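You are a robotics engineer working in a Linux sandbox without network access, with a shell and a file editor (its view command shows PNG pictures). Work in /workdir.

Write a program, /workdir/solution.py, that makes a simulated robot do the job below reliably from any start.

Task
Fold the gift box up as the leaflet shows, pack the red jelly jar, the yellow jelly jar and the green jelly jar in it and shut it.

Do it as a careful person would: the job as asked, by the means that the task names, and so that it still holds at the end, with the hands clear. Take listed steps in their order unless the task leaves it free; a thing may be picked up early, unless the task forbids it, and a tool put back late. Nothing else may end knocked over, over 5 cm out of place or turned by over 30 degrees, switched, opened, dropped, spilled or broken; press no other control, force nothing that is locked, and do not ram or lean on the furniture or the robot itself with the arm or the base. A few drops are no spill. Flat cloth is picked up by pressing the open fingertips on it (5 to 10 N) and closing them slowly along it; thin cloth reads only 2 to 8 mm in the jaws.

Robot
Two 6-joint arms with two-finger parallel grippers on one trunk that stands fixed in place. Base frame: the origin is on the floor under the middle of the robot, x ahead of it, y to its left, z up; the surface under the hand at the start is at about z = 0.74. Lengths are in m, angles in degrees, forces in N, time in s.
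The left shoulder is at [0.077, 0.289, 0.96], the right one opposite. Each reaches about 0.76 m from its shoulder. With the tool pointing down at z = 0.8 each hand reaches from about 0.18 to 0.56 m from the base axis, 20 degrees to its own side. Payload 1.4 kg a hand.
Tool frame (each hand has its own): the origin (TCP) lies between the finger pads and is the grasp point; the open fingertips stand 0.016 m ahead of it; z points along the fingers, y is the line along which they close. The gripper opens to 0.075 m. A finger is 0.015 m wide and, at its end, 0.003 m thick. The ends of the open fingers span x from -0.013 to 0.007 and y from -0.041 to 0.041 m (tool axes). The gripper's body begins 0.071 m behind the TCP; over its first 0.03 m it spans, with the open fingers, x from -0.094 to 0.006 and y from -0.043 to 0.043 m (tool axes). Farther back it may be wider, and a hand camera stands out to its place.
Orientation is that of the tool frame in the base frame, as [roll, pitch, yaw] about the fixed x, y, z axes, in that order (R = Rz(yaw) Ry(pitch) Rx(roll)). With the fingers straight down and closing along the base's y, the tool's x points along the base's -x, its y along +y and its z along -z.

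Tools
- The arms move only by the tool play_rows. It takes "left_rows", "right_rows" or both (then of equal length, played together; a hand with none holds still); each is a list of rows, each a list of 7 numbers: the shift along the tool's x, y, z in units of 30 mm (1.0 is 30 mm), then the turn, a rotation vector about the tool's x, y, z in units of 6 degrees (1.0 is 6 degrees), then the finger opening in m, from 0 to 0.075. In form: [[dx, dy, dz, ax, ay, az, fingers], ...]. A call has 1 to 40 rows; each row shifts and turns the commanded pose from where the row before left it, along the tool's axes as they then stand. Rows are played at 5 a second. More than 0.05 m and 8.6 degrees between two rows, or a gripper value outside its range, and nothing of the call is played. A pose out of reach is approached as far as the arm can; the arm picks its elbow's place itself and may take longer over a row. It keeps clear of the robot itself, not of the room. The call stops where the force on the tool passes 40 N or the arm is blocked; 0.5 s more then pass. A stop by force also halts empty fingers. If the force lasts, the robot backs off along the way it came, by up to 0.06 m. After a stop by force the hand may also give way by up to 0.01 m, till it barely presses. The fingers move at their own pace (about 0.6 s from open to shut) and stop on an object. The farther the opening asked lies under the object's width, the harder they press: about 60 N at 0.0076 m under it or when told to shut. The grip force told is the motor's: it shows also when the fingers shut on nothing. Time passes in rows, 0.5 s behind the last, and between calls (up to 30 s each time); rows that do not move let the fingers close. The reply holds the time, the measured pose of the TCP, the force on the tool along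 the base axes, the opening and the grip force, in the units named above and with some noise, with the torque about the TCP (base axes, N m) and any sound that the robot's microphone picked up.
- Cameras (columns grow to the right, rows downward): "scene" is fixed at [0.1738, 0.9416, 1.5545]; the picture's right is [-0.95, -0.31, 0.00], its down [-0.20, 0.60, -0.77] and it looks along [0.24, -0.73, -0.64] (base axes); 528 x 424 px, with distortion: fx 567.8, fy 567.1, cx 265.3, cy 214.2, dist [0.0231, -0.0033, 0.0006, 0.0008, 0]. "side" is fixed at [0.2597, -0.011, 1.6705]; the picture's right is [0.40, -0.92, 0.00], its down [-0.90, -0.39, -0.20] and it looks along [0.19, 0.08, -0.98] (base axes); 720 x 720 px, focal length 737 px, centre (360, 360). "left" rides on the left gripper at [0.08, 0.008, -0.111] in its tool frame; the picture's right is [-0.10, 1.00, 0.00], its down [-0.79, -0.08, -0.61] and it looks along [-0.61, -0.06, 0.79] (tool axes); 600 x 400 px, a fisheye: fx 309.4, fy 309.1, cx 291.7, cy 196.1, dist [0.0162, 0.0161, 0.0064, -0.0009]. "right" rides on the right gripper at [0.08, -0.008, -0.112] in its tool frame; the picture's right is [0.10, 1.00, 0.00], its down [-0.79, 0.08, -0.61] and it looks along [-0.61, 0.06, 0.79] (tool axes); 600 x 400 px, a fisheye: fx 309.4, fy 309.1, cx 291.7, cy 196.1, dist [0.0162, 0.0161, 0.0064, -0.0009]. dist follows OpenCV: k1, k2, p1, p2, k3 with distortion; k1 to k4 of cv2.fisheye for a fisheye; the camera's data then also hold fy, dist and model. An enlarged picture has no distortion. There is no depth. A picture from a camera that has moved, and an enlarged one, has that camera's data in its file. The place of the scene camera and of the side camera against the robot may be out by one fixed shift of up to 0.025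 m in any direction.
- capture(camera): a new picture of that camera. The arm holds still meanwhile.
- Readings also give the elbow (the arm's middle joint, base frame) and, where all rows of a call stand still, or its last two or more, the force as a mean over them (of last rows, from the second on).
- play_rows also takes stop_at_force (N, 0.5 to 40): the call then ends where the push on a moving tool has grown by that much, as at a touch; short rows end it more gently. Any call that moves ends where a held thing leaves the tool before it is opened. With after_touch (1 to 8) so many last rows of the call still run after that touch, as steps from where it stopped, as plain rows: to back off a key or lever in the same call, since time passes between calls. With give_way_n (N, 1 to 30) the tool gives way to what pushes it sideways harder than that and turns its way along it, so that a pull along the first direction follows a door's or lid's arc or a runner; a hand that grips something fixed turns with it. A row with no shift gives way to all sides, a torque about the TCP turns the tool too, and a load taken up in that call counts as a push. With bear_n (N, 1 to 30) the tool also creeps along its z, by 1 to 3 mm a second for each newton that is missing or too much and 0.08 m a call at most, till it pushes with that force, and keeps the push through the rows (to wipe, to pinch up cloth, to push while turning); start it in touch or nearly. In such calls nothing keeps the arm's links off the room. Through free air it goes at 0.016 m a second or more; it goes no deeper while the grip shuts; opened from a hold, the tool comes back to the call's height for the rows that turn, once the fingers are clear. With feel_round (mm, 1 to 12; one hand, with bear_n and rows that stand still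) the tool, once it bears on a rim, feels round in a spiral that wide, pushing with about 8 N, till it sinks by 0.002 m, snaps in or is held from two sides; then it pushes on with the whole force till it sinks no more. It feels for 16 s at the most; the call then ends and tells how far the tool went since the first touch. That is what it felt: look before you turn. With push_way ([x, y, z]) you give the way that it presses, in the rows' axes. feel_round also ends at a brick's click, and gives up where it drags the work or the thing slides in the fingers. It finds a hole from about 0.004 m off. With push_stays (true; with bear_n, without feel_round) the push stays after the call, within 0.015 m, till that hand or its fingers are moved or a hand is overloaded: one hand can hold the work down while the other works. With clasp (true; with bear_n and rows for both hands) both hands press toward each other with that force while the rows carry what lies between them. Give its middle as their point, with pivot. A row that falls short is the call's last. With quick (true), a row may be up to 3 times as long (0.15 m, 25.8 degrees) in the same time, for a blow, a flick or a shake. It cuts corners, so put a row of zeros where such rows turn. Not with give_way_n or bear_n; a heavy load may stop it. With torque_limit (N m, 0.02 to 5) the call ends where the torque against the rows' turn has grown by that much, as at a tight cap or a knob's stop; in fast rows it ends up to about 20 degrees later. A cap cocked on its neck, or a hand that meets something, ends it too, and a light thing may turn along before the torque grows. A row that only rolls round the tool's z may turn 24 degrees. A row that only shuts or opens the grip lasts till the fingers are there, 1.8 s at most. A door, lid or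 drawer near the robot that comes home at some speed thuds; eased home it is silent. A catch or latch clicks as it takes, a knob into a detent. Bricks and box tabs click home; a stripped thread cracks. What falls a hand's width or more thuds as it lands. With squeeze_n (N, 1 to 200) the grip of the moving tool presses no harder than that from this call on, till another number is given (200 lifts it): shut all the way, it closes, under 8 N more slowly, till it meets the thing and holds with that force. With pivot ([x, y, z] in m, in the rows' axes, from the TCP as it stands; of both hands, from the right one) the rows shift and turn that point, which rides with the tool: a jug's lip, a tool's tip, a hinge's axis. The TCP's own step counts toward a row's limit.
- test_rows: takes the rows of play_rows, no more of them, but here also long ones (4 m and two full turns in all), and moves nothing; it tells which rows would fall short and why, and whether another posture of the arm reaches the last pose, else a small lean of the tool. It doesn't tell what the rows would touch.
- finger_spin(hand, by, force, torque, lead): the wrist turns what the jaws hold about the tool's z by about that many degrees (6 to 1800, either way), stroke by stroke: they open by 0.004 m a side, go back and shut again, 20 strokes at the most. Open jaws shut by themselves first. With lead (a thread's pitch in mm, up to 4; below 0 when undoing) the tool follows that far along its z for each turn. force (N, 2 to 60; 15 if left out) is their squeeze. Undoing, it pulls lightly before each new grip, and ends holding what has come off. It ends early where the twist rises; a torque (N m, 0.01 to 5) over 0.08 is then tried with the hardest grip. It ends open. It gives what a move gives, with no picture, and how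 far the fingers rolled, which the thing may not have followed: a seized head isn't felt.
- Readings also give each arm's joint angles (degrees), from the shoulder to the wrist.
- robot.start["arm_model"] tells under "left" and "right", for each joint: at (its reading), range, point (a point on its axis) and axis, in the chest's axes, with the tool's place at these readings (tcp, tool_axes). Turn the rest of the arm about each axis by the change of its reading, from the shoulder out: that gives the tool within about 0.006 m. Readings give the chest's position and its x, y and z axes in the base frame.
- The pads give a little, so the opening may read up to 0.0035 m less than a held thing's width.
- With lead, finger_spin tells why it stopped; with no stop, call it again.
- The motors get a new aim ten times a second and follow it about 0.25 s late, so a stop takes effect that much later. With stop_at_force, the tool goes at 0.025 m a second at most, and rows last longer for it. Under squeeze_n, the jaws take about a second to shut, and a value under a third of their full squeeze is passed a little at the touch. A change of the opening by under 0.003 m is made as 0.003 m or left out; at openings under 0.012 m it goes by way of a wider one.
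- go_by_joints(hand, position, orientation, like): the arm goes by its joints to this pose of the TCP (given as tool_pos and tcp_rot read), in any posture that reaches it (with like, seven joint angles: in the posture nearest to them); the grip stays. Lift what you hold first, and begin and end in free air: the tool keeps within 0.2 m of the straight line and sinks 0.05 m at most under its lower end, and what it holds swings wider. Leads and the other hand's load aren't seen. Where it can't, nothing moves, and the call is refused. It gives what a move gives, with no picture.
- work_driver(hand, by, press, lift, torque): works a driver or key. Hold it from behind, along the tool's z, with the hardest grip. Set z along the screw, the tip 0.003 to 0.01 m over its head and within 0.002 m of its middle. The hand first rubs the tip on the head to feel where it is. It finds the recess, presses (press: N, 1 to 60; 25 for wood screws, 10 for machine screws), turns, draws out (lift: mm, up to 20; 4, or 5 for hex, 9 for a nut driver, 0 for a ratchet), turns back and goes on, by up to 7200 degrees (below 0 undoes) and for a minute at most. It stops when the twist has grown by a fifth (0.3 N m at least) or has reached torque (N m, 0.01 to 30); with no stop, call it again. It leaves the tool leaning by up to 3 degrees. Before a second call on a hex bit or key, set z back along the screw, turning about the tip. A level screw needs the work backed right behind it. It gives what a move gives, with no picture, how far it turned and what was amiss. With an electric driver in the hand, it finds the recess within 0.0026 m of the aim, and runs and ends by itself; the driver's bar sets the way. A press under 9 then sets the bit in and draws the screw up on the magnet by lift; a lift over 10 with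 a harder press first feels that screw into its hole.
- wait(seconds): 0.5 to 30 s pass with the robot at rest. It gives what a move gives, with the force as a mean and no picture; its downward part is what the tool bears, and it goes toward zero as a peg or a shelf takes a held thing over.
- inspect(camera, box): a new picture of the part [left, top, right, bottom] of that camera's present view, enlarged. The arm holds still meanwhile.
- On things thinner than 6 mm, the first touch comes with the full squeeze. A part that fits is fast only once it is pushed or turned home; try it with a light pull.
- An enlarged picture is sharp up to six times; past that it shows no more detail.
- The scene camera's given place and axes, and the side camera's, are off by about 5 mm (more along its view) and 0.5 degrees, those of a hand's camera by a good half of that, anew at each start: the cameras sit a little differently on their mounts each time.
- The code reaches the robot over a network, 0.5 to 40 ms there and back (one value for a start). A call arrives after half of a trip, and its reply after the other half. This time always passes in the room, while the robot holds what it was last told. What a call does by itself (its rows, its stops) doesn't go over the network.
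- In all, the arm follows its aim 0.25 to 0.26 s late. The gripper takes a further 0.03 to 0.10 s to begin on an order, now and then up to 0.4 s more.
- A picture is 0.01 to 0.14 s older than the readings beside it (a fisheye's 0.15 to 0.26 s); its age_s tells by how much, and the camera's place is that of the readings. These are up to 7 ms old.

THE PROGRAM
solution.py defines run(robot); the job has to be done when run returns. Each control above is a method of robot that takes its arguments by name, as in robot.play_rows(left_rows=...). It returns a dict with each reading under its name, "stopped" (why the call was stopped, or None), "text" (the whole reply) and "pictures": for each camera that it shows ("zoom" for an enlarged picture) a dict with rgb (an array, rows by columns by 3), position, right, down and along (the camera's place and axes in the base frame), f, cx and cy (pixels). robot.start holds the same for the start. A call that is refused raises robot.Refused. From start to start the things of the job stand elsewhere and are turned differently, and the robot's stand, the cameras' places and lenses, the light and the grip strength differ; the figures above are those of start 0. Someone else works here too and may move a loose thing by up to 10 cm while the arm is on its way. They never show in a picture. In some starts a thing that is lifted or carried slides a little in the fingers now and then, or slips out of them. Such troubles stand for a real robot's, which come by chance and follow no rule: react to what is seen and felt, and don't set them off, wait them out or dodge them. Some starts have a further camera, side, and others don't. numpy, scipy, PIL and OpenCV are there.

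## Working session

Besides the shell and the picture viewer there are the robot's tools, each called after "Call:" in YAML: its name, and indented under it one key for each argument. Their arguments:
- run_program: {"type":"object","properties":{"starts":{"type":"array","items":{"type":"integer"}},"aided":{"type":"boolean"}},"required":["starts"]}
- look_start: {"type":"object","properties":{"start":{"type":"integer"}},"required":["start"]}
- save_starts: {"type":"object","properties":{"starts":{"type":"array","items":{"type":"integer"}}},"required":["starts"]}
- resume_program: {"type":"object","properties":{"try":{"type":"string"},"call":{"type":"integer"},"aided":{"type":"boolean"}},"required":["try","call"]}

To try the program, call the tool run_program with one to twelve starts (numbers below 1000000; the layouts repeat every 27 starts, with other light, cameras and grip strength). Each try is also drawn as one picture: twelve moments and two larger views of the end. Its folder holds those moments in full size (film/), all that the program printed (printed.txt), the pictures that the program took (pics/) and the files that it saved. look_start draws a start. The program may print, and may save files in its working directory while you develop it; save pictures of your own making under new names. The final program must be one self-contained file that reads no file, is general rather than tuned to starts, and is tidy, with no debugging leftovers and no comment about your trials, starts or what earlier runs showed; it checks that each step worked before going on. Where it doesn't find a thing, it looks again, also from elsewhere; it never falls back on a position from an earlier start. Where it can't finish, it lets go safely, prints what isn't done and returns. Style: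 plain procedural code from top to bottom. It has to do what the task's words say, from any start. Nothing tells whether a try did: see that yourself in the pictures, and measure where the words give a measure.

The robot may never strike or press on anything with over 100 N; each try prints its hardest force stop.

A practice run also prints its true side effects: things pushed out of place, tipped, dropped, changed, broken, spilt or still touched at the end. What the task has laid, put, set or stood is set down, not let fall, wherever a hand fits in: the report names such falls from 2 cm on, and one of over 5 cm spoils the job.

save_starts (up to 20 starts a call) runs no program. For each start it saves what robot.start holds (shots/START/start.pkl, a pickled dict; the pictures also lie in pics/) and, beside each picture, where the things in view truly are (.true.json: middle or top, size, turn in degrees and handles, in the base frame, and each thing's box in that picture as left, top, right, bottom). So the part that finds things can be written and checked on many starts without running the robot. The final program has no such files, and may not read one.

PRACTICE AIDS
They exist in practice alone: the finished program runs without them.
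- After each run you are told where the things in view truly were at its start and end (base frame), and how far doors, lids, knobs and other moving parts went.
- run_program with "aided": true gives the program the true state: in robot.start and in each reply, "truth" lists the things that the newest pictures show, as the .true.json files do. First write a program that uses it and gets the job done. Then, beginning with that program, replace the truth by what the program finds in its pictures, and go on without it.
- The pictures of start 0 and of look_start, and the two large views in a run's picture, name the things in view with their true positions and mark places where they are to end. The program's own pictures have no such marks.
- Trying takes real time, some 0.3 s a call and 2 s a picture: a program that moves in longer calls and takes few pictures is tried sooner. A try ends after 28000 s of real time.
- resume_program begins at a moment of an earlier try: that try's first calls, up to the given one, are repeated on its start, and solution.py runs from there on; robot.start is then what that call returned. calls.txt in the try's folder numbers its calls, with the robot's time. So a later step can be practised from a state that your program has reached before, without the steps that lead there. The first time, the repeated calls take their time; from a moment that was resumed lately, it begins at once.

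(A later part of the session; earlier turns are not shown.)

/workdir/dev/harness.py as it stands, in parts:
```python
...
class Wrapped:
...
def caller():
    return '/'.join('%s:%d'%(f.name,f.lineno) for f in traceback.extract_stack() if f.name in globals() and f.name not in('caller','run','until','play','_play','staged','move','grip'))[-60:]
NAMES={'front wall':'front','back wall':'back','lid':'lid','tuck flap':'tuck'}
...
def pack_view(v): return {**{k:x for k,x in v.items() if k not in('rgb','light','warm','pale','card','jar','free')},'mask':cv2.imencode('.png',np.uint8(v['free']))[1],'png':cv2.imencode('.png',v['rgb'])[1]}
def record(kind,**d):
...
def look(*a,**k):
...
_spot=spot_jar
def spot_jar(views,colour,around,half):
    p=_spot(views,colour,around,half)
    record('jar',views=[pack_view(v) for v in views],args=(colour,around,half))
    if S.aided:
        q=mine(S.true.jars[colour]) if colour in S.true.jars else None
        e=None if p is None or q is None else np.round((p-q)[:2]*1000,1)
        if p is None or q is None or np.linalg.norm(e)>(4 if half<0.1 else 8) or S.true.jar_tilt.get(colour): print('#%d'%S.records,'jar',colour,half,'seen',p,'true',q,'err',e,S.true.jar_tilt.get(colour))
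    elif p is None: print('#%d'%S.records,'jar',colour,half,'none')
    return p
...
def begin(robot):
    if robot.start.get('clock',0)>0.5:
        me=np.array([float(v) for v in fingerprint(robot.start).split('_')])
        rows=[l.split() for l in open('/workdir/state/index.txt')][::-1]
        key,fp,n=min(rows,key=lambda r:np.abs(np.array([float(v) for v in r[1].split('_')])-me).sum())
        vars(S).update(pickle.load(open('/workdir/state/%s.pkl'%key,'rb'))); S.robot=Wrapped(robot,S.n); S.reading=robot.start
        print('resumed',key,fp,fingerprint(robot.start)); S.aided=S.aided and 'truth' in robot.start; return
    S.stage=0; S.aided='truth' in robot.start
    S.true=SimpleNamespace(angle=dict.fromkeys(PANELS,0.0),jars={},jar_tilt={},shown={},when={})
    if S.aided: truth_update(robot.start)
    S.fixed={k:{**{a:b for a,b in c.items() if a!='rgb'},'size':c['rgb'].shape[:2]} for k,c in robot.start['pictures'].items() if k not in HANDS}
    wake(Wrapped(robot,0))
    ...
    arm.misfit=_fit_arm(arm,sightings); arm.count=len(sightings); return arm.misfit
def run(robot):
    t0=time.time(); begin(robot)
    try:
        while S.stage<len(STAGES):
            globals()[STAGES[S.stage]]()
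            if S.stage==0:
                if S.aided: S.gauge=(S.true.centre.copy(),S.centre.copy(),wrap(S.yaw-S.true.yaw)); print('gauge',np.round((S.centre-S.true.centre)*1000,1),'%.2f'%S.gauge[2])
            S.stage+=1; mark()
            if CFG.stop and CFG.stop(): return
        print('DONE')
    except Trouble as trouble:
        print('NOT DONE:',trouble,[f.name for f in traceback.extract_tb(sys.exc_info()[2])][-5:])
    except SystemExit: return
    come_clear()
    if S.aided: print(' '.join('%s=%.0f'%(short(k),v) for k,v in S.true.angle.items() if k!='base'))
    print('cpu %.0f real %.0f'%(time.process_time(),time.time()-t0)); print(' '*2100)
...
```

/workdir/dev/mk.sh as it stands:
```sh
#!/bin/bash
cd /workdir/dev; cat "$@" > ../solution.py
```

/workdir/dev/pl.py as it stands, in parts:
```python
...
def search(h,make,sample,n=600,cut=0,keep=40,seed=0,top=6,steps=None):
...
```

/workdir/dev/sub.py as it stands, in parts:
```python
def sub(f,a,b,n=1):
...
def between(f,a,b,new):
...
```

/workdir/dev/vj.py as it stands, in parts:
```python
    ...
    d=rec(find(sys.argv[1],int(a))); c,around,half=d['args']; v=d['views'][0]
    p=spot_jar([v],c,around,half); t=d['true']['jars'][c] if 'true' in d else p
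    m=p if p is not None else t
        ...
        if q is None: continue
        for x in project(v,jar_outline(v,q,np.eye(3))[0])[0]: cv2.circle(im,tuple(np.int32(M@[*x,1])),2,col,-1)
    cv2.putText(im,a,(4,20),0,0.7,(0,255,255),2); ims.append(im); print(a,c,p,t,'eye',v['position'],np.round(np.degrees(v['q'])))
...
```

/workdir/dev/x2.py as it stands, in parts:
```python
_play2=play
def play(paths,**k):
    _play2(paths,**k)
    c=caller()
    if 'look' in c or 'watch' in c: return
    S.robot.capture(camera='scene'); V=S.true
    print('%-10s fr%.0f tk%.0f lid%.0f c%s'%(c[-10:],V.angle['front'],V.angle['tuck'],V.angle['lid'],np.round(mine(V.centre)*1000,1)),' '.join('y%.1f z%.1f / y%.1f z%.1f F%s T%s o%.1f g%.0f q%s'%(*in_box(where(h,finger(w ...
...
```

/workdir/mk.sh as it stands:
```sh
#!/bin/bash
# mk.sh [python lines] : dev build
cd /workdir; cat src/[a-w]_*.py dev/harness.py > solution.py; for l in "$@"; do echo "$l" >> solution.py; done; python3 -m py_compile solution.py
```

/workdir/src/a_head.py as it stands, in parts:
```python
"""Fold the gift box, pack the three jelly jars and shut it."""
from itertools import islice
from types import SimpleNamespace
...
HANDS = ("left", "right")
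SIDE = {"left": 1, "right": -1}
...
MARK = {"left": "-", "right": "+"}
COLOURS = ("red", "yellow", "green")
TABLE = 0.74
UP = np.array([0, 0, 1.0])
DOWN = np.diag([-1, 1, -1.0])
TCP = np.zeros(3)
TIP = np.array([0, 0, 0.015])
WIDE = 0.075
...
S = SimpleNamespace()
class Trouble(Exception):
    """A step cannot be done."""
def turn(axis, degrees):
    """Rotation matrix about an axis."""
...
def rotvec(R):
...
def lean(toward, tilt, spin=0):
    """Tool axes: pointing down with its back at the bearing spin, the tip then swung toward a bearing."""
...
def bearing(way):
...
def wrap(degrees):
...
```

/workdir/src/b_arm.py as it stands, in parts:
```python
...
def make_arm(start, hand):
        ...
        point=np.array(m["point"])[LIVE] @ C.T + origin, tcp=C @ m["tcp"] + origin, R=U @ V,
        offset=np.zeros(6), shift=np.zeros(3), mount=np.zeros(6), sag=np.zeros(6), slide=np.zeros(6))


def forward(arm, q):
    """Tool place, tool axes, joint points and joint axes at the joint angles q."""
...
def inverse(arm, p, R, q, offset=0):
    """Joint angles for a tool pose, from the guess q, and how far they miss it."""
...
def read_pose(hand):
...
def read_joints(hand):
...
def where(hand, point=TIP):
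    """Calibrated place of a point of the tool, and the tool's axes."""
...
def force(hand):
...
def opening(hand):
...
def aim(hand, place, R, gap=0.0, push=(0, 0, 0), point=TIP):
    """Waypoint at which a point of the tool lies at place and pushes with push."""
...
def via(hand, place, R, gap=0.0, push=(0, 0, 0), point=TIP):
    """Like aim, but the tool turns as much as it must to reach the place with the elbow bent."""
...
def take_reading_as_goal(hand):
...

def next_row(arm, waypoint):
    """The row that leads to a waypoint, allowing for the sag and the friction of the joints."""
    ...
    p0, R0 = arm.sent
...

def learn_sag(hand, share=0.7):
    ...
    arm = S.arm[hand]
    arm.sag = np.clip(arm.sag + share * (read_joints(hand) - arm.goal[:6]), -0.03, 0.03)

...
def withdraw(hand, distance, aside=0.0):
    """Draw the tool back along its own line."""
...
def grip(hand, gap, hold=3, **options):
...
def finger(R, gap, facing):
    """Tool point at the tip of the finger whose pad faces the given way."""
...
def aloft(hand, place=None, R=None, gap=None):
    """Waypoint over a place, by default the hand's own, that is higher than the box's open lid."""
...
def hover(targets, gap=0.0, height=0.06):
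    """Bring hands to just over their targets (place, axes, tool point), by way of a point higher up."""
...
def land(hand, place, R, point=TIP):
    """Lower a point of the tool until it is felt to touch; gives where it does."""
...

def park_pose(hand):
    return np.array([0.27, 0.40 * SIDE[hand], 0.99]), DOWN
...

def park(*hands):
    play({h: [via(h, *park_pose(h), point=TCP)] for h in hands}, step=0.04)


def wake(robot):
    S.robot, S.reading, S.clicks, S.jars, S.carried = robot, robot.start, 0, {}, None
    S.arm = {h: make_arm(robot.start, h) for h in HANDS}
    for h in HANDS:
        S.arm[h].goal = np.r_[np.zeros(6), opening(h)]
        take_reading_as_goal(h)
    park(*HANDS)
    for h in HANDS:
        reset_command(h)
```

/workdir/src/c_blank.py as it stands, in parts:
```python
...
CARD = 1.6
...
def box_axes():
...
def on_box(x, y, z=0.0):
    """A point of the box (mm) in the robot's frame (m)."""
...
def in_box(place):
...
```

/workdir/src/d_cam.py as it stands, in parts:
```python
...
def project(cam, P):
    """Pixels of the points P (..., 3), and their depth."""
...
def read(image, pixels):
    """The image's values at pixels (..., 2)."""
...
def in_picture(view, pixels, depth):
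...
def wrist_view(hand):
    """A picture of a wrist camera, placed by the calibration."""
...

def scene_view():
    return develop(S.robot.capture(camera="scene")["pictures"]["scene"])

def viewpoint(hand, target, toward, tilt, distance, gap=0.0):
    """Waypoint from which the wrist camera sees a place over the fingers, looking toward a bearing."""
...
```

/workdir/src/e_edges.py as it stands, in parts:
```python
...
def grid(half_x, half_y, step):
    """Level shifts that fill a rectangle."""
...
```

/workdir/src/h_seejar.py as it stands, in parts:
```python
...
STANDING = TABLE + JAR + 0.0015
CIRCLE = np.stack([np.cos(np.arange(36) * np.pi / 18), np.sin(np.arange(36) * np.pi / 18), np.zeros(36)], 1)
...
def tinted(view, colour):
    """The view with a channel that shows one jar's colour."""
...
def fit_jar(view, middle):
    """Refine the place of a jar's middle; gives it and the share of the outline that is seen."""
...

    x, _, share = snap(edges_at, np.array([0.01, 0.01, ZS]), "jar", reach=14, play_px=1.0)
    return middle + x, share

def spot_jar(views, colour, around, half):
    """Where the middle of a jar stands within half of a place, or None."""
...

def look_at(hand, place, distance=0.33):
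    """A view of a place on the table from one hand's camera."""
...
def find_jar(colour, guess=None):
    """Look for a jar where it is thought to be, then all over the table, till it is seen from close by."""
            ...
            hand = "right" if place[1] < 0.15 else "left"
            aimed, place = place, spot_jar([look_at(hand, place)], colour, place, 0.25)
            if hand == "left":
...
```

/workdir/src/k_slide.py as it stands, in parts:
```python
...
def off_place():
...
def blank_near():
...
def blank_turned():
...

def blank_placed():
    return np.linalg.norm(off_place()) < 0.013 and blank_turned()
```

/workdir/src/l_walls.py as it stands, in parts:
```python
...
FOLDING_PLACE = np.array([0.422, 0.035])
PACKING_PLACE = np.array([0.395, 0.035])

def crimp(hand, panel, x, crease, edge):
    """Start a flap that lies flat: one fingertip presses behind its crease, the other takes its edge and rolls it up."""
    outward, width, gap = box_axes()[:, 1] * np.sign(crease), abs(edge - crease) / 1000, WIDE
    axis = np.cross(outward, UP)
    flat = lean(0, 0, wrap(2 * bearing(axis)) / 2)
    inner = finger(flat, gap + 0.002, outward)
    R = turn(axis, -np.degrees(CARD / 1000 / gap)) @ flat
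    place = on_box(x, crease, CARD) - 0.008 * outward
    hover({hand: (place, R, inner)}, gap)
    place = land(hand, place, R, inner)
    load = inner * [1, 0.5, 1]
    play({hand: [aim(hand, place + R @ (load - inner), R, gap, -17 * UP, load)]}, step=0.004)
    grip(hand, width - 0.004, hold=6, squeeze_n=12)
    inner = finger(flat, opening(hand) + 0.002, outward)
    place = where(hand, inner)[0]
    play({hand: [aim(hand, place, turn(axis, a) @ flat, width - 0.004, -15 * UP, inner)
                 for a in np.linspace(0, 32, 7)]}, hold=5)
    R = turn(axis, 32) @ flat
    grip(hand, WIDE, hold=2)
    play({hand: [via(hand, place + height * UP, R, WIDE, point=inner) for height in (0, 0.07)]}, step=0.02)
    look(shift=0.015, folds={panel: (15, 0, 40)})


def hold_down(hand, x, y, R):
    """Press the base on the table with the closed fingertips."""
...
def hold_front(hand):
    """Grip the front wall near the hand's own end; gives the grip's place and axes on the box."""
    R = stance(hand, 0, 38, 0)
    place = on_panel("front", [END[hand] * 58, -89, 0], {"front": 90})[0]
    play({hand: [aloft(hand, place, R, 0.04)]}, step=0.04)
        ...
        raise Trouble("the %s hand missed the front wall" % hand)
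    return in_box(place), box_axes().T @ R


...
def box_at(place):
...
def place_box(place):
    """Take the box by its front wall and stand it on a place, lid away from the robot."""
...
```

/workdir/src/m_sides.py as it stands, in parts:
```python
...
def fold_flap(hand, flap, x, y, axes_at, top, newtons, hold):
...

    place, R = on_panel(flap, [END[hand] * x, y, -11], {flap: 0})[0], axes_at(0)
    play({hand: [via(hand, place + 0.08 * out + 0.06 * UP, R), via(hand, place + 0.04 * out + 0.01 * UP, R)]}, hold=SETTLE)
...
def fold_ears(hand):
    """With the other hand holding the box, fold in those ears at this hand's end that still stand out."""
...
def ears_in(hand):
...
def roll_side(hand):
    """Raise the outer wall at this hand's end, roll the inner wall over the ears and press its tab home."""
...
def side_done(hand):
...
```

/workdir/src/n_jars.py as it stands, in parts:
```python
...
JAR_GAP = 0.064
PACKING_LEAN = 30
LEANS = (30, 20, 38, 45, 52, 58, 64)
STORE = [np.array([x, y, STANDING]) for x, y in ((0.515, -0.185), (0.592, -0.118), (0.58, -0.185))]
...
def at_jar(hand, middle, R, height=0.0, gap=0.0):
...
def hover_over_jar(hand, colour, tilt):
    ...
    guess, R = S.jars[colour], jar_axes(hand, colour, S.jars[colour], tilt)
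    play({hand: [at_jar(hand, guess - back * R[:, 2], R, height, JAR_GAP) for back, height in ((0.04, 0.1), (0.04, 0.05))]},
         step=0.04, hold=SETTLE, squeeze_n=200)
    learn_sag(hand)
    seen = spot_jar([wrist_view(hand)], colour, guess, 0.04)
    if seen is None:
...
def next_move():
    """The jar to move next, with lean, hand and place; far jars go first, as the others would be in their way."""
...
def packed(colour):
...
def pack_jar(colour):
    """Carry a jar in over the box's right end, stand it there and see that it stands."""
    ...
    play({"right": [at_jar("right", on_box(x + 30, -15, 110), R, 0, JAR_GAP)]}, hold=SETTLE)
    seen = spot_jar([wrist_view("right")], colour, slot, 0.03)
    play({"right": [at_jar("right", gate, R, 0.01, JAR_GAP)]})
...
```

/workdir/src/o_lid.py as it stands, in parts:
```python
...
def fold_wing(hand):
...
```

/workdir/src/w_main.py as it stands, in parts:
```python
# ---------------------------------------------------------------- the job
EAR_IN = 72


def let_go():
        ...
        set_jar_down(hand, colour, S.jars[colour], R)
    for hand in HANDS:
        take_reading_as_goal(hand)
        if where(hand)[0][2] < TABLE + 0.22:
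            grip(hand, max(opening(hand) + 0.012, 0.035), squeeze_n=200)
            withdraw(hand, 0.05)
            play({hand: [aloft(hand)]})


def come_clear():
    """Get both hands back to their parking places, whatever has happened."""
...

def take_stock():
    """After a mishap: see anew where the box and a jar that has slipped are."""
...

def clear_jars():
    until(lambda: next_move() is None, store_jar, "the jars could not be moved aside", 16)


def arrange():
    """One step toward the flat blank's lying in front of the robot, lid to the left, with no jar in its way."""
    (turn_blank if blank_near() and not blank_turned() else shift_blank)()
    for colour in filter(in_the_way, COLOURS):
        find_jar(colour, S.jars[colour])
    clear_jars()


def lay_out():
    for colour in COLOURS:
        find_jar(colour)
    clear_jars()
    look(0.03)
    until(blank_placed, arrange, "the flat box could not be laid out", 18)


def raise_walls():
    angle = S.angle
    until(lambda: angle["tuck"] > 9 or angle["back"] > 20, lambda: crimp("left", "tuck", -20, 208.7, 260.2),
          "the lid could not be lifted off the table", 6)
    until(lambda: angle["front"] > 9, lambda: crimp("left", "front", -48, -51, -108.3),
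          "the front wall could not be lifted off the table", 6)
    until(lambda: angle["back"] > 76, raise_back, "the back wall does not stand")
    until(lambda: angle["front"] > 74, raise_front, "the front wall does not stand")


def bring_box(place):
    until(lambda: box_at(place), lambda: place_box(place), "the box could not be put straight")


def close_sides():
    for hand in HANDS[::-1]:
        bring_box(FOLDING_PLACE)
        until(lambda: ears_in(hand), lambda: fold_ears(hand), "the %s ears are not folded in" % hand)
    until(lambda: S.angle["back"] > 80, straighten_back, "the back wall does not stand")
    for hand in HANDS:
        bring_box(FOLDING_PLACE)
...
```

```bash
cd /workdir && cat > /tmp/e.py <<'EOF'
exec(open('/workdir/dev/sub.py').read())
sub('h_seejar.py','0.01, ZS]','0.01, 0.004]')
between('h_seejar.py','def spot_jar','def look_at','''def spot_jar(view, colour, around, half):
    """Where the middle of a jar stands within half of a place, or None."""
    view, places = tinted(view, colour), np.array([*around[:2], STANDING]) + grid(half, half, 0.005)
    probes = np.vstack([0.013 * CIRCLE[::9] + 0.015 * UP, 0.008 * CIRCLE[::12] - 0.008 * UP, 0.05 * CIRCLE[::6]])
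    pixels, depth = project(view, places[:, None] + probes)
    tint = read(cv2.blur(view["jar"], (3, 3)), pixels) * in_picture(view, pixels, depth)
    score = tint[:, :7].mean(1) - tint[:, 7:].mean(1)
    if score.max() < 0.06:
        return None
    middle, share = fit_jar(view, places[score.argmax()])
    return middle if share > 0.2 else None


''')
sub('h_seejar.py','spot_jar([look_at(hand, place)],','spot_jar(look_at(hand, place),')
sub('n_jars.py','spot_jar([wrist_view(hand)],','spot_jar(wrist_view(hand),')
sub('n_jars.py','spot_jar([wrist_view("right")],','spot_jar(wrist_view("right"),')
sub('n_jars.py','''    play({hand: [at_jar(hand, guess - back * R[:, 2], R, height, JAR_GAP) for back, height in ((0.04, 0.1), (0.04, 0.05))]},
''','''    play({hand: [at_jar(hand, guess - 0.04 * R[:, 2], R, height, JAR_GAP) for height in (0.1, -0.058 * R[2, 2])]},
''')
sub('n_jars.py','45, 52, 58, 64)','45, 52, 56, 60, 64)')
between('d_cam.py','def scene_view','def viewpoint','')
sub('a_head.py','from itertools','import re\nfrom itertools')
sub('b_arm.py','slide=np.zeros(6))','slide=np.zeros(6), sure=False)')
between('b_arm.py','def play(','def next_row','''def subdivide(paths, step):
    """The waypoints of all rows along the hands' paths, step metres apart at most."""
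    count = max(len(p) for p in paths.values())
    paths = {h: [S.arm[h].goal, *p, *[p[-1]] * (count - len(p))] for h, p in paths.items()}
    fine = {h: [] for h in paths}
    for i in range(count):
        rows = 1
        for h, p in paths.items():
            poses = [forward(S.arm[h], q)[:2] for q in np.linspace(p[i][:6], p[i + 1][:6], 4)]
            for (p0, R0), (p1, R1) in zip(poses, poses[1:]):
                swing = np.degrees(np.linalg.norm(rotvec(R0.T @ R1)))
                rows = max(rows, 3 * np.linalg.norm(p1 - p0) / step, 3 * swing / min(7.2, 700 * step))
        for h, p in paths.items():
            fine[h] += list(np.linspace(p[i], p[i + 1], int(np.ceil(rows)) + 1)[1:])
    return fine


def send(fine, options):
    """Play one call's rows; gives how many of them are done with. Card that slips from between the fingers is no mishap."""
    before = {h: dict(vars(S.arm[h])) for h in fine}
    try:
        S.reading = S.robot.play_rows(**{h + "_rows": [next_row(S.arm[h], w) for w in p] for h, p in fine.items()},
                                      **options)
    except S.robot.Refused as refusal:
        for h in fine:
            vars(S.arm[h]).update(before[h])
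        raise Trouble("a move was refused (%s)" % refusal) from refusal
    text, stop = S.reading["text"], S.reading["stopped"]
    S.clicks += "click" in text
    if stop or "out of reach" in text:
        for arm in S.arm.values():
            arm.sure = False
        if stop or max(np.linalg.norm(S.arm[h].sent[0] - read_pose(h)[0]) for h in fine) > 0.035:
            for h in fine:
                take_reading_as_goal(h)
            slip = re.search(r"row ([1-9]\\d*).*held thing left", text)
            if S.carried or not slip:
                raise Trouble("a move was cut short (%s)" % (stop or "out of reach"))
            return int(slip[1])
    return 40


def play(paths, step=0.03, hold=0, **options):
    """Move one or both hands through lists of waypoints and keep them still for hold rows at the end."""
    fine = {h: p + [p[-1]] * hold for h, p in subdivide(paths, step).items()}
    while all(fine.values()):
        done = send({h: p[:40] for h, p in fine.items()}, options)
        fine = {h: p[done:] for h, p in fine.items()}


''')
sub('b_arm.py','''    arm.sag = np.clip(arm.sag + share''','''    if np.linalg.norm(force(hand)) < 10:
        arm.sag = np.clip(arm.sag + share''')
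between('b_arm.py','def park_pose',None,'''def park(*hands):
    """Take hands out to the sides; after a stop they end by the joints, so that the commanded pose is known exactly."""
    places = {h: np.array([0.27, 0.4 * SIDE[h], 0.99]) for h in hands}
    play({h: [via(h, p, DOWN, point=TCP)] for h, p in places.items()}, step=0.04)
    for hand, place in places.items():
        arm = S.arm[hand]
        if not arm.sure:
            q = inverse(arm, place, DOWN, arm.at)[0]
            try:
                S.reading = S.robot.go_by_joints(hand=hand, position=place.tolist(), orientation=[180, 0, 180],
                                                 like=np.insert(np.degrees(q), 2, 0).tolist())
            except S.robot.Refused:
                continue
            arm.goal, arm.sent, arm.sure = np.r_[q, 0.0], (place, DOWN), True


def wake(robot):
    S.robot, S.reading, S.clicks, S.jars, S.carried = robot, robot.start, 0, {}, None
    S.arm = {h: make_arm(robot.start, h) for h in HANDS}
    for h in HANDS:
        S.arm[h].goal = np.r_[np.zeros(6), opening(h)]
        take_reading_as_goal(h)
    park(*HANDS)

''')
between('l_walls.py','def crimp','def hold_down','''def crimp(hand, panel, x, crease, edge):
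    """Start a flap that lies flat: one fingertip presses behind its crease, the other takes its edge and rolls it up."""
    outward, width = box_axes()[:, 1] * np.sign(crease), abs(edge - crease) / 1000
    axis = np.cross(outward, UP)
    flat = lean(0, 0, wrap(2 * bearing(axis)) / 2)
    inner, R = finger(flat, WIDE + 0.002, outward), turn(axis, -np.degrees(CARD / 1000 / WIDE)) @ flat
    place = on_box(x, crease, CARD) - 0.011 * outward
    hover({hand: (place, R, inner)}, WIDE)
    place = land(hand, place, R, inner)
    play({hand: [aim(hand, place + R @ (TIP - inner), R, WIDE, -14 * UP)]}, step=0.004)
    grip(hand, width + 0.005, hold=5, squeeze_n=30)
    inner = finger(flat, opening(hand) + 0.002, outward)
    place = where(hand, inner)[0]
    play({hand: [aim(hand, place, R, width + 0.005, -21 * UP, inner)]}, step=0.004, hold=1)
    play({hand: [aim(hand, place, turn(axis, a) @ flat, width - 0.003, -21 * UP, inner) for a in np.linspace(0, 35, 8)]},
         hold=5, squeeze_n=10)
    R = turn(axis, 35) @ flat
    play({hand: [via(hand, place + 0.003 * UP, R, width + 0.014, point=inner)]}, step=0.008, hold=3)
    play({hand: [via(hand, place + 0.07 * UP, R, width + 0.014, point=inner)]}, step=0.02)
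    look(shift=0.015, folds={panel: (15, 0, 40)})


''')
sub('l_walls.py','''    return in_box(place), box_axes().T @ R
''','''    _, y, z = in_box(where(hand)[0])
    S.centre = on_box(0, y + 51 + z / np.tan(np.radians(S.angle["front"] + 1)))[:2]
    return in_box(place), box_axes().T @ R
''')
sub('l_walls.py','''"""Grip the front wall near the hand's own end; gives the grip's place and axes on the box."""''','''"""Grip the front wall near the hand's own end, which draws the box to the grip; gives its place and axes on the box."""''')
sub('l_walls.py','''-89, 0], {"front": 90})[0]''','''-89, 0])[0]''')
sub('m_sides.py','''y, -11], {flap: 0})[0], axes_at(0)''','''y, -18], {flap: min(S.angle[flap], 0)})[0], axes_at(0)''')
between('w_main.py','    for hand in HANDS:\n        take_reading','def come_clear','''    for hand in HANDS:
        if where(hand)[0][2] < TABLE + 0.22:
            play({hand: [np.r_[read_joints(hand), S.arm[hand].goal[6]]]})
            grip(hand, max(opening(hand) + 0.012, 0.035), squeeze_n=200)
            withdraw(hand, 0.05)
            play({hand: [aloft(hand)]})


''')
between('w_main.py','def take_stock','def clear_jars','''def take_stock(creases):
    """After a mishap: see anew where the box and a jar that has slipped are, and how the creases at work stand."""
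    come_clear()
    locked = [name + MARK[h] for h in HANDS if side_done(h) for name in ("front ear", "back ear", "outer", "top", "inner")]
    folds = {name: (a, a - 30, max(a, min(a + 30, 100))) for name, a in S.angle.items() if abs(a) > 10 and name not in locked}
    look(0.06, 20, folds | {name: (S.angle[name], -30, 114) for name in creases})
    if S.carried:
        colour, S.carried = S.carried[1], None
        find_jar(colour, S.jars[colour])
        park(*HANDS)


def until(done, step, what, creases=(), tries=4):
    """Do a step that works on some creases, again if need be, till its result is seen."""
    for _ in range(tries):
        if done():
            return
        try:
            step()
        except Trouble as trouble:
            print("Trying again, as %s." % trouble)
            take_stock(creases)
    if not done():
        raise Trouble(what)


''')
between('w_main.py','def clear_jars','def run(','''def clear_jars():
    until(lambda: next_move() is None, store_jar, "the jars could not be moved aside", tries=16)


def arrange():
    """One step toward the flat blank's lying in front of the robot, lid to the left, with no jar in its way."""
    (turn_blank if blank_near() and not blank_turned() else shift_blank)()
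    for colour in filter(in_the_way, COLOURS):
        find_jar(colour, S.jars[colour])
    clear_jars()


def lay_out():
    for colour in COLOURS:
        find_jar(colour)
    clear_jars()
    look(0.03)
    until(blank_placed, arrange, "the flat box could not be laid out", tries=18)


def prepare_walls():
    """One step toward the blank's lying in its place with room for a fingertip under the tuck and the front wall."""
    if not blank_placed(0.018):
        arrange()
    elif S.angle["tuck"] < LIFTED:
        crimp("left", "tuck", -20, 208.7, 260.2)
    else:
        crimp("left", "front", -48, -51, -108.3)


def raise_walls():
    angle = S.angle
    until(lambda: angle["back"] > 20 or blank_placed(0.018) and min(angle["tuck"], angle["front"]) >= LIFTED, prepare_walls,
          "the walls could not be lifted off the table", ["tuck", "front"], 16)
    until(lambda: angle["back"] > 76, raise_back, "the back wall does not stand", ["back"])
    until(lambda: angle["front"] > 74, raise_front, "the front wall does not stand", ["front"])


def bring_box(place):
    until(lambda: box_at(place), lambda: place_box(place), "the box could not be put straight")


def close_sides():
    for hand in HANDS[::-1]:
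        bring_box(FOLDING_PLACE)
        until(lambda: ears_in(hand), lambda: fold_ears(hand), "the %s ears are not folded in" % hand,
              [name + MARK[hand] for name in ("front ear", "back ear")])
    until(lambda: S.angle["back"] > 80, straighten_back, "the back wall does not stand")
    for hand in HANDS:
        bring_box(FOLDING_PLACE)
        until(lambda: side_done(hand), lambda: roll_side(hand), "the %s side wall is not locked" % hand,
              [name + MARK[hand] for name in ("outer", "top", "inner")])


def pack():
    until(lambda: S.angle["lid"] < -10, lean_lid_back, "the lid is in the way", ["lid"])
    bring_box(PACKING_PLACE)
    for colour in COLOURS:
        until(lambda: packed(colour), lambda: pack_jar(colour), "the %s jar is not packed" % colour, tries=8)
    look()


def shut():
    for hand in HANDS[::-1]:
        wing = "wing" + MARK[hand]
        until(lambda: S.angle[wing] > 88, lambda: fold_wing(hand), "the %s wing is not folded" % hand, [wing])
    until(lambda: S.angle["tuck"] > 30, bend_tuck, "the tuck is not folded", ["tuck"])
    until(lid_shut, shut_lid, "the lid is not shut", ["lid", "tuck"])


''')
sub('w_main.py','EAR_IN = 72','EAR_IN = 72\nLIFTED = 9')
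sub('k_slide.py','''def blank_placed():
    return np.linalg.norm(off_place()) < 0.013''','''def blank_placed(within=0.013):
    return np.linalg.norm(off_place()) < within''')
s=open('/workdir/dev/harness.py').read()
s=s.replace('''def spot_jar(views,colour,around,half):
    p=_spot(views,colour,around,half)
    record('jar',views=[pack_view(v) for v in views]''','''def spot_jar(view,colour,around,half):
    p=_spot(view,colour,around,half)
    record('jar',views=[pack_view(view)]''').replace("'_play','staged'","'_play','send','staged'").replace("S.robot=Wrapped(robot,S.n); S.reading=robot.start","S.robot=Wrapped(robot,S.n); S.reading=robot.start; [vars(a).setdefault('sure',True) for a in S.arm.values()]")
open('/workdir/dev/harness.py','w').write(s)
EOF
python3 /tmp/e.py; sed -i 's/spot_jar(\[v\]/spot_jar(v/; s/,q,np.eye(3))/,q)/' dev/vj.py; ./mk.sh "$(cat dev/x2.py)" "CFG.stop=lambda: S.angle['front']>9"; grep -n "park_pose\|reset_command" src/* dev/*.py | head
```

```text
dev/mock.py:12:        q=inverse(a,*park_pose(h),a.at)[0]; a.shift=forward(a,q)[0]-forward(a,q+a.offset)[0]; a.goal=np.r_[q,0]
```

Call:
resume_program:
  try: "077_start12"
  call: 187
  aided: true

```text
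start 12: the program ran to its end; ended at 332 s after 48 calls; force stops 0; side effects: none; picture: runs/083_start12/film.png
truly, at the start (base frame, m): gift box middle [0.41, -0.075, 0.741], turned -60.0 degrees; red jelly jar middle [0.407, -0.231, 0.763], turned -141.0 degrees; gift box inside top [0.414, -0.073, 0.742], turned -60.0 degrees; yellow jelly jar middle [0.61, -0.201, 0.761], turned 48.0 degrees; green jelly jar middle [0.526, -0.318, 0.761], turned -142.0 degrees; gift box left front ear middle [0.287, -0.018, 0.741], turned to -0.0 degrees (shut 90.0, open 0.0); gift box left outer wall middle [0.35, 0.029, 0.741], turned to -0.0 degrees (shut 90.0, open 0.0); gift box left wall top middle [0.335, 0.056, 0.741], turned to -0.0 degrees (shut 90.0, open 0.0); gift box left inner wall middle [0.32, 0.083, 0.741], turned to -0.0 degrees (shut 90.0, open 0.0); gift box front wall middle [0.341, -0.115, 0.741], turned to -0.0 degrees (shut 90.0, open 0.0); gift box left back ear middle [0.423, 0.06, 0.741], turned to -0.0 degrees (shut 90.0, open 0.0); gift box back wall middle [0.48, -0.035, 0.741], turned to 0.0 degrees (shut 90.0, open 0.0); gift box right front ear middle [0.398, -0.21, 0.741], turned to -0.0 degrees (shut 90.0, open 0.0); gift box left lid wing middle [0.497, 0.095, 0.741], turned to 0.0 degrees (shut 90.0, open 0.0); gift box right outer wall middle [0.47, -0.179, 0.741], turned to 0.0 degrees (shut 90.0, open 0.0); gift box lid middle [0.548, 0.004, 0.741], turned to 0.0 degrees (shut 90.0, open 0.0)
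truly, at the end (base frame, m): gift box middle [0.416, 0.046, 0.741], turned -5.0 degrees; red jelly jar middle [0.51, -0.187, 0.761], turned -154.0 degrees; gift box inside top [0.417, 0.05, 0.742], turned -5.0 degrees; yellow jelly jar middle [0.576, -0.185, 0.761], turned 51.0 degrees; green jelly jar middle [0.526, -0.318, 0.761], turned -142.0 degrees; gift box left lid wing middle [0.325, 0.214, 0.741], turned to 0.4 degrees (shut 90.0, open 0.0); gift box tuck flap middle [0.435, 0.279, 0.747], turned to 12.4 degrees (shut 90.0, open 0.0); gift box lid middle [0.429, 0.204, 0.741], turned to -0.0 degrees (shut 90.0, open 0.0); cross bar middle [0.408, 0.639, 0.748], turned 0.0 degrees; gift box left back ear middle [0.312, 0.133, 0.741], turned to 0.3 degrees (shut 90.0, open 0.0); gift box back wall middle [0.423, 0.126, 0.741], turned to -0.0 degrees (shut 90.0, open 0.0); gift box right lid wing middle [0.533, 0.197, 0.741], turned to 0.3 degrees (shut 90.0, open 0.0); gift box left inner wall middle [0.235, 0.06, 0.741], turned to -0.0 degrees (shut 90.0, open 0.0); gift box left wall top middle [0.265, 0.058, 0.741], turned to 0.0 degrees (shut 90.0, open 0.0); gift box left outer wall middle [0.297, 0.055, 0.741], turned to 0.1 degrees (shut 90.0, open 0.0)
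truly, parts that move: gift box left front ear turns from 90 (shut) to 0 (open) degrees: -0 at the start, -0 to 0.3 on the way, 0.3 at the end; gift box left outer wall turns from 90 (shut) to 0 (open) degrees: -0 at the start, -0 to 0.2 on the way, 0.1 at the end; gift box left wall top turns from 90 (shut) to 0 (open) degrees: -0 at the start, -0 to -0 on the way, 0 at the end; gift box left inner wall turns from 90 (shut) to 0 (open) degrees: -0 at the start, -0 to -0 on the way, -0 at the end; gift box front wall turns from 90 (shut) to 0 (open) degrees: -0 at the start, -0 to 10.5 on the way, 10.5 at the end; gift box left back ear turns from 90 (shut) to 0 (open) degrees: -0 at the start, -0 to 0.3 on the way, 0.3 at the end; gift box back wall turns from 90 (shut) to 0 (open) degrees: 0 at the start, -0.2 to 0 on the way, -0 at the end; gift box right front ear turns from 90 (shut) to 0 (open) degrees: -0 at the start, -0 to 0.2 on the way, 0.2 at the end
 1.] T[0.03, 0.05, 0.01] o74.8 g0 q[ 4. 44. 97. 40. 90. -3.]
7/land:333 fr0 tk0 lid-0 c[418.2  41.9] y197.8 z0.0 / y272.6 z-2.0 F[-1. -1.  5.] T[0.16, 0.01, 0.0] o74.8 g0 q[ 4. 44. 97. 40. 90. -3.]
crimp:1088 fr0 tk0 lid-0 c[418.2  41.9] y197.9 z-0.2 / y272.4 z-1.6 F[ 2.  0. 17.] T[0.08, 0.08, 0.01] o74.5 g0 q[ 4. 44. 98. 39. 90. -2.]
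crimp:1089 fr0 tk1 lid0 c[418.   45.9] y206.4 z-0.6 / y264.7 z-1.7 F[ 0.  3. 17.] T[-0.49, 0.02, 0.08] o58.3 g11 q[ 4. 44. 97. 40. 90. -3.]
crimp:1092 fr0 tk1 lid0 c[418.   45.9] y207.2 z-0.4 / y265.5 z-1.5 F[ 0. -0. 23.] T[-0.74, 0.08, 0.01] o58.3 g11 q[ 4. 44. 98. 39. 91. -3.]
crimp:1093 fr0 tk12 lid-0 c[417.   43.5] y211.8 z3.4 / y250.6 z31.0 F[-1.  2. 14.] T[-0.15, 0.0, -0.03] o47.6 g0 q[ 20.  51.  88.  52. 125.  16.]
crimp:1096 fr0 tk12 lid-0 c[417.4  40.9] y206.5 z5.7 / y259.5 z44.1 F[-0. -1.  0.] T[0.0, -0.01, -0.04] o65.5 g0 q[ 20.  50.  88.  53. 126.  15.]
crimp:1097 fr0 tk12 lid-0 c[417.4  40.9] y207.4 z71.9 / y260.4 z110.4 F[ 1. -1. -1.] T[0.01, -0.01, -0.02] o65.5 g0 q[ 20.  43.  85.  64. 126.  15.]
#18 crimp tuck=12 | c [418.  41.] -4.0 |  | err [-1.1  0.2] -0.2  sh 0.97 
      @212 t305
/hover:322 fr0 tk12 lid-0 c[417.4  40.9] y-117.0 z62.5 / y-42.2 z63.5 F[-2.  0. -1.] T[-0.02, 0.0, -0.01] o74.8 g0 q[45. 58. 55. 68. 93. 38.]
/hover:323 fr0 tk12 lid-0 c[417.4  40.9] y-116.4 z4.9 / y-41.6 z6.5 F[-1.  1.  0.] T[-0.01, -0.03, -0.02] o74.8 g0 q[45. 62. 61. 59. 93. 38.]
7/land:333 fr0 tk12 lid-0 c[417.4  40.9] y-115.4 z0.9 / y-40.6 z2.6 F[0. 1. 5.] T[-0.17, 0.02, 0.02] o74.8 g0 q[45. 62. 61. 58. 93. 38.]
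crimp:1088 fr0 tk12 lid-0 c[417.4  40.9] y-114.4 z1.2 / y-39.6 z2.8 F[-0. -1. 17.] T[0.15, 0.01, 0.01] o74.8 g0 q[45. 62. 62. 58. 93. 38.]
crimp:1089 fr0 tk12 lid-0 c[417.4  40.9] y-109.5 z1.0 / y-45.5 z2.6 F[ 0. -0. 16.] T[0.2, 0.02, 0.04] o64.1 g9 q[45. 62. 62. 58. 93. 38.]
crimp:1092 fr0 tk12 lid-0 c[417.4  40.9] y-110.5 z1.2 / y-46.4 z2.7 F[ 1.  1. 22.] T[0.52, -0.06, -0.04] o64.1 g8 q[45. 63. 61. 58. 92. 38.]
crimp:1093 fr10 tk12 lid-0 c[418.   42.9] y-93.8 z35.0 / y-49.4 z3.9 F[-0. -2. 14.] T[0.16, 0.0, 0.0] o54.2 g0 q[33. 47. 98. 19. 62. 31.]
crimp:1096 fr10 tk12 lid-0 c[418.8  45.8] y-102.4 z49.2 / y-44.7 z7.3 F[-1. -0. -0.] T[0.02, 0.04, 0.05] o71.3 g0 q[33. 45. 97. 19. 61. 32.]
crimp:1097 fr10 tk12 lid-0 c[418.8  45.8] y-101.0 z116.0 / y-42.8 z74.7 F[-0.  1. -1.] T[0.02, 0.02, -0.02] o71.3 g0 q[33. 37. 93. 32. 61. 32.]
#19 crimp fr=10 | c [419.  46.] -4.2 |  | err [-1.  -0.4] -0.1  sh 0.97 
      @235 t332
```

```bash
cd /workdir && ./mk.sh "CFG.stop=after('lay_out')"
```

```text
(no output)
```

Call:
resume_program:
  try: "077_start3"
  call: 66
  aided: true

```text
start 3: the program ran to its end; ended at 185 s after 49 calls; force stops 0; side effects: none; picture: runs/084_start3/film.png
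truly, at the start (base frame, m): gift box middle [0.362, 0.104, 0.741], turned -14.0 degrees; red jelly jar middle [0.741, -0.065, 0.761], turned 86.0 degrees; gift box inside top [0.363, 0.108, 0.742], turned -14.0 degrees; yellow jelly jar middle [0.594, 0.031, 0.761], turned 106.0 degrees; green jelly jar middle [0.42, -0.099, 0.761], turned -164.0 degrees; gift box front wall middle [0.342, 0.027, 0.741], turned to -0.0 degrees (shut 90.0, open 0.0); gift box right front ear middle [0.449, 0.001, 0.741], turned to -0.0 degrees (shut 90.0, open 0.0); gift box left front ear middle [0.235, 0.056, 0.741], turned to -0.0 degrees (shut 90.0, open 0.0); gift box left outer wall middle [0.245, 0.134, 0.741], turned to 0.0 degrees (shut 90.0, open 0.0); gift box left back ear middle [0.274, 0.208, 0.741], turned to -0.0 degrees (shut 90.0, open 0.0); gift box left wall top middle [0.215, 0.142, 0.741], turned to -0.0 degrees (shut 90.0, open 0.0); gift box back wall middle [0.381, 0.182, 0.741], turned to 0.0 degrees (shut 90.0, open 0.0); gift box left inner wall middle [0.185, 0.149, 0.741], turned to -0.0 degrees (shut 90.0, open 0.0); gift box left lid wing middle [0.3, 0.285, 0.741], turned to -0.0 degrees (shut 90.0, open 0.0); gift box lid middle [0.401, 0.258, 0.741], turned to -0.0 degrees (shut 90.0, open 0.0); gift box right outer wall middle [0.478, 0.075, 0.741], turned to 0.0 degrees (shut 90.0, open 0.0)
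truly, at the end (base frame, m): gift box middle [0.362, 0.104, 0.741], turned -14.0 degrees; red jelly jar middle [0.601, -0.112, 0.761], turned 86.0 degrees; gift box inside top [0.363, 0.108, 0.742], turned -14.0 degrees; yellow jelly jar middle [0.595, -0.177, 0.761], turned 87.0 degrees; green jelly jar middle [0.525, -0.179, 0.761], turned -178.0 degrees; gift box left lid wing middle [0.3, 0.285, 0.741], turned to -0.0 degrees (shut 90.0, open 0.0); gift box tuck flap middle [0.42, 0.332, 0.741], turned to 0.0 degrees (shut 90.0, open 0.0); gift box lid middle [0.401, 0.258, 0.741], turned to -0.0 degrees (shut 90.0, open 0.0); gift box left back ear middle [0.274, 0.208, 0.741], turned to -0.0 degrees (shut 90.0, open 0.0); gift box back wall middle [0.381, 0.182, 0.741], turned to 0.0 degrees (shut 90.0, open 0.0); gift box left wall top middle [0.215, 0.142, 0.741], turned to -0.0 degrees (shut 90.0, open 0.0); gift box left inner wall middle [0.185, 0.149, 0.741], turned to -0.0 degrees (shut 90.0, open 0.0); gift box left outer wall middle [0.245, 0.134, 0.741], turned to 0.0 degrees (shut 90.0, open 0.0); gift box right lid wing middle [0.502, 0.234, 0.741], turned to -0.0 degrees (shut 90.0, open 0.0); gift box right back ear middle [0.488, 0.153, 0.741], turned to -0.0 degrees (shut 90.0, open 0.0); gift box left front ear middle [0.235, 0.056, 0.741], turned to -0.0 degrees (shut 90.0, open 0.0)
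truly, parts that move: gift box front wall turns from 90 (shut) to 0 (open) degrees: -0 at the start, -0 to -0 on the way, -0 at the end; gift box right front ear turns from 90 (shut) to 0 (open) degrees: -0 at the start, -0 to -0 on the way, -0 at the end; gift box left front ear turns from 90 (shut) to 0 (open) degrees: -0 at the start, -0 to -0 on the way, -0 at the end; gift box left outer wall turns from 90 (shut) to 0 (open) degrees: 0 at the start, 0 to 0 on the way, 0 at the end; gift box left back ear turns from 90 (shut) to 0 (open) degrees: -0 at the start, -0 to -0 on the way, -0 at the end; gift box left wall top turns from 90 (shut) to 0 (open) degrees: -0 at the start, -0 to -0 on the way, -0 at the end; gift box back wall turns from 90 (shut) to 0 (open) degrees: 0 at the start, 0 to 0 on the way, 0 at the end; gift box left inner wall turns from 90 (shut) to 0 (open) degrees: -0 at the start, -0 to -0 on the way, -0 at the end
resumed 077_start3_66 94.7_274.0_410.0_995.9_278.0_-400.8_1000.3 94.7_274.1_409.9_995.9_278.0_-400.8_1000.3
#4 jar yellow 0.25 seen None true [0.587 0.023 0.761] err None 0
#5 jar yellow 0.25 seen [0.577 0.016 0.764] true [0.587 0.023 0.761] err [-9.7 -7.4] 0
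#12 lay_out  | c [355.  97.] -14.6 |  | err [-0.1 -0.1] 0.1  sh 0.97 
      @115 t185
```

```bash
cd /workdir && ./mk.sh && nproc
```

```text
2
```

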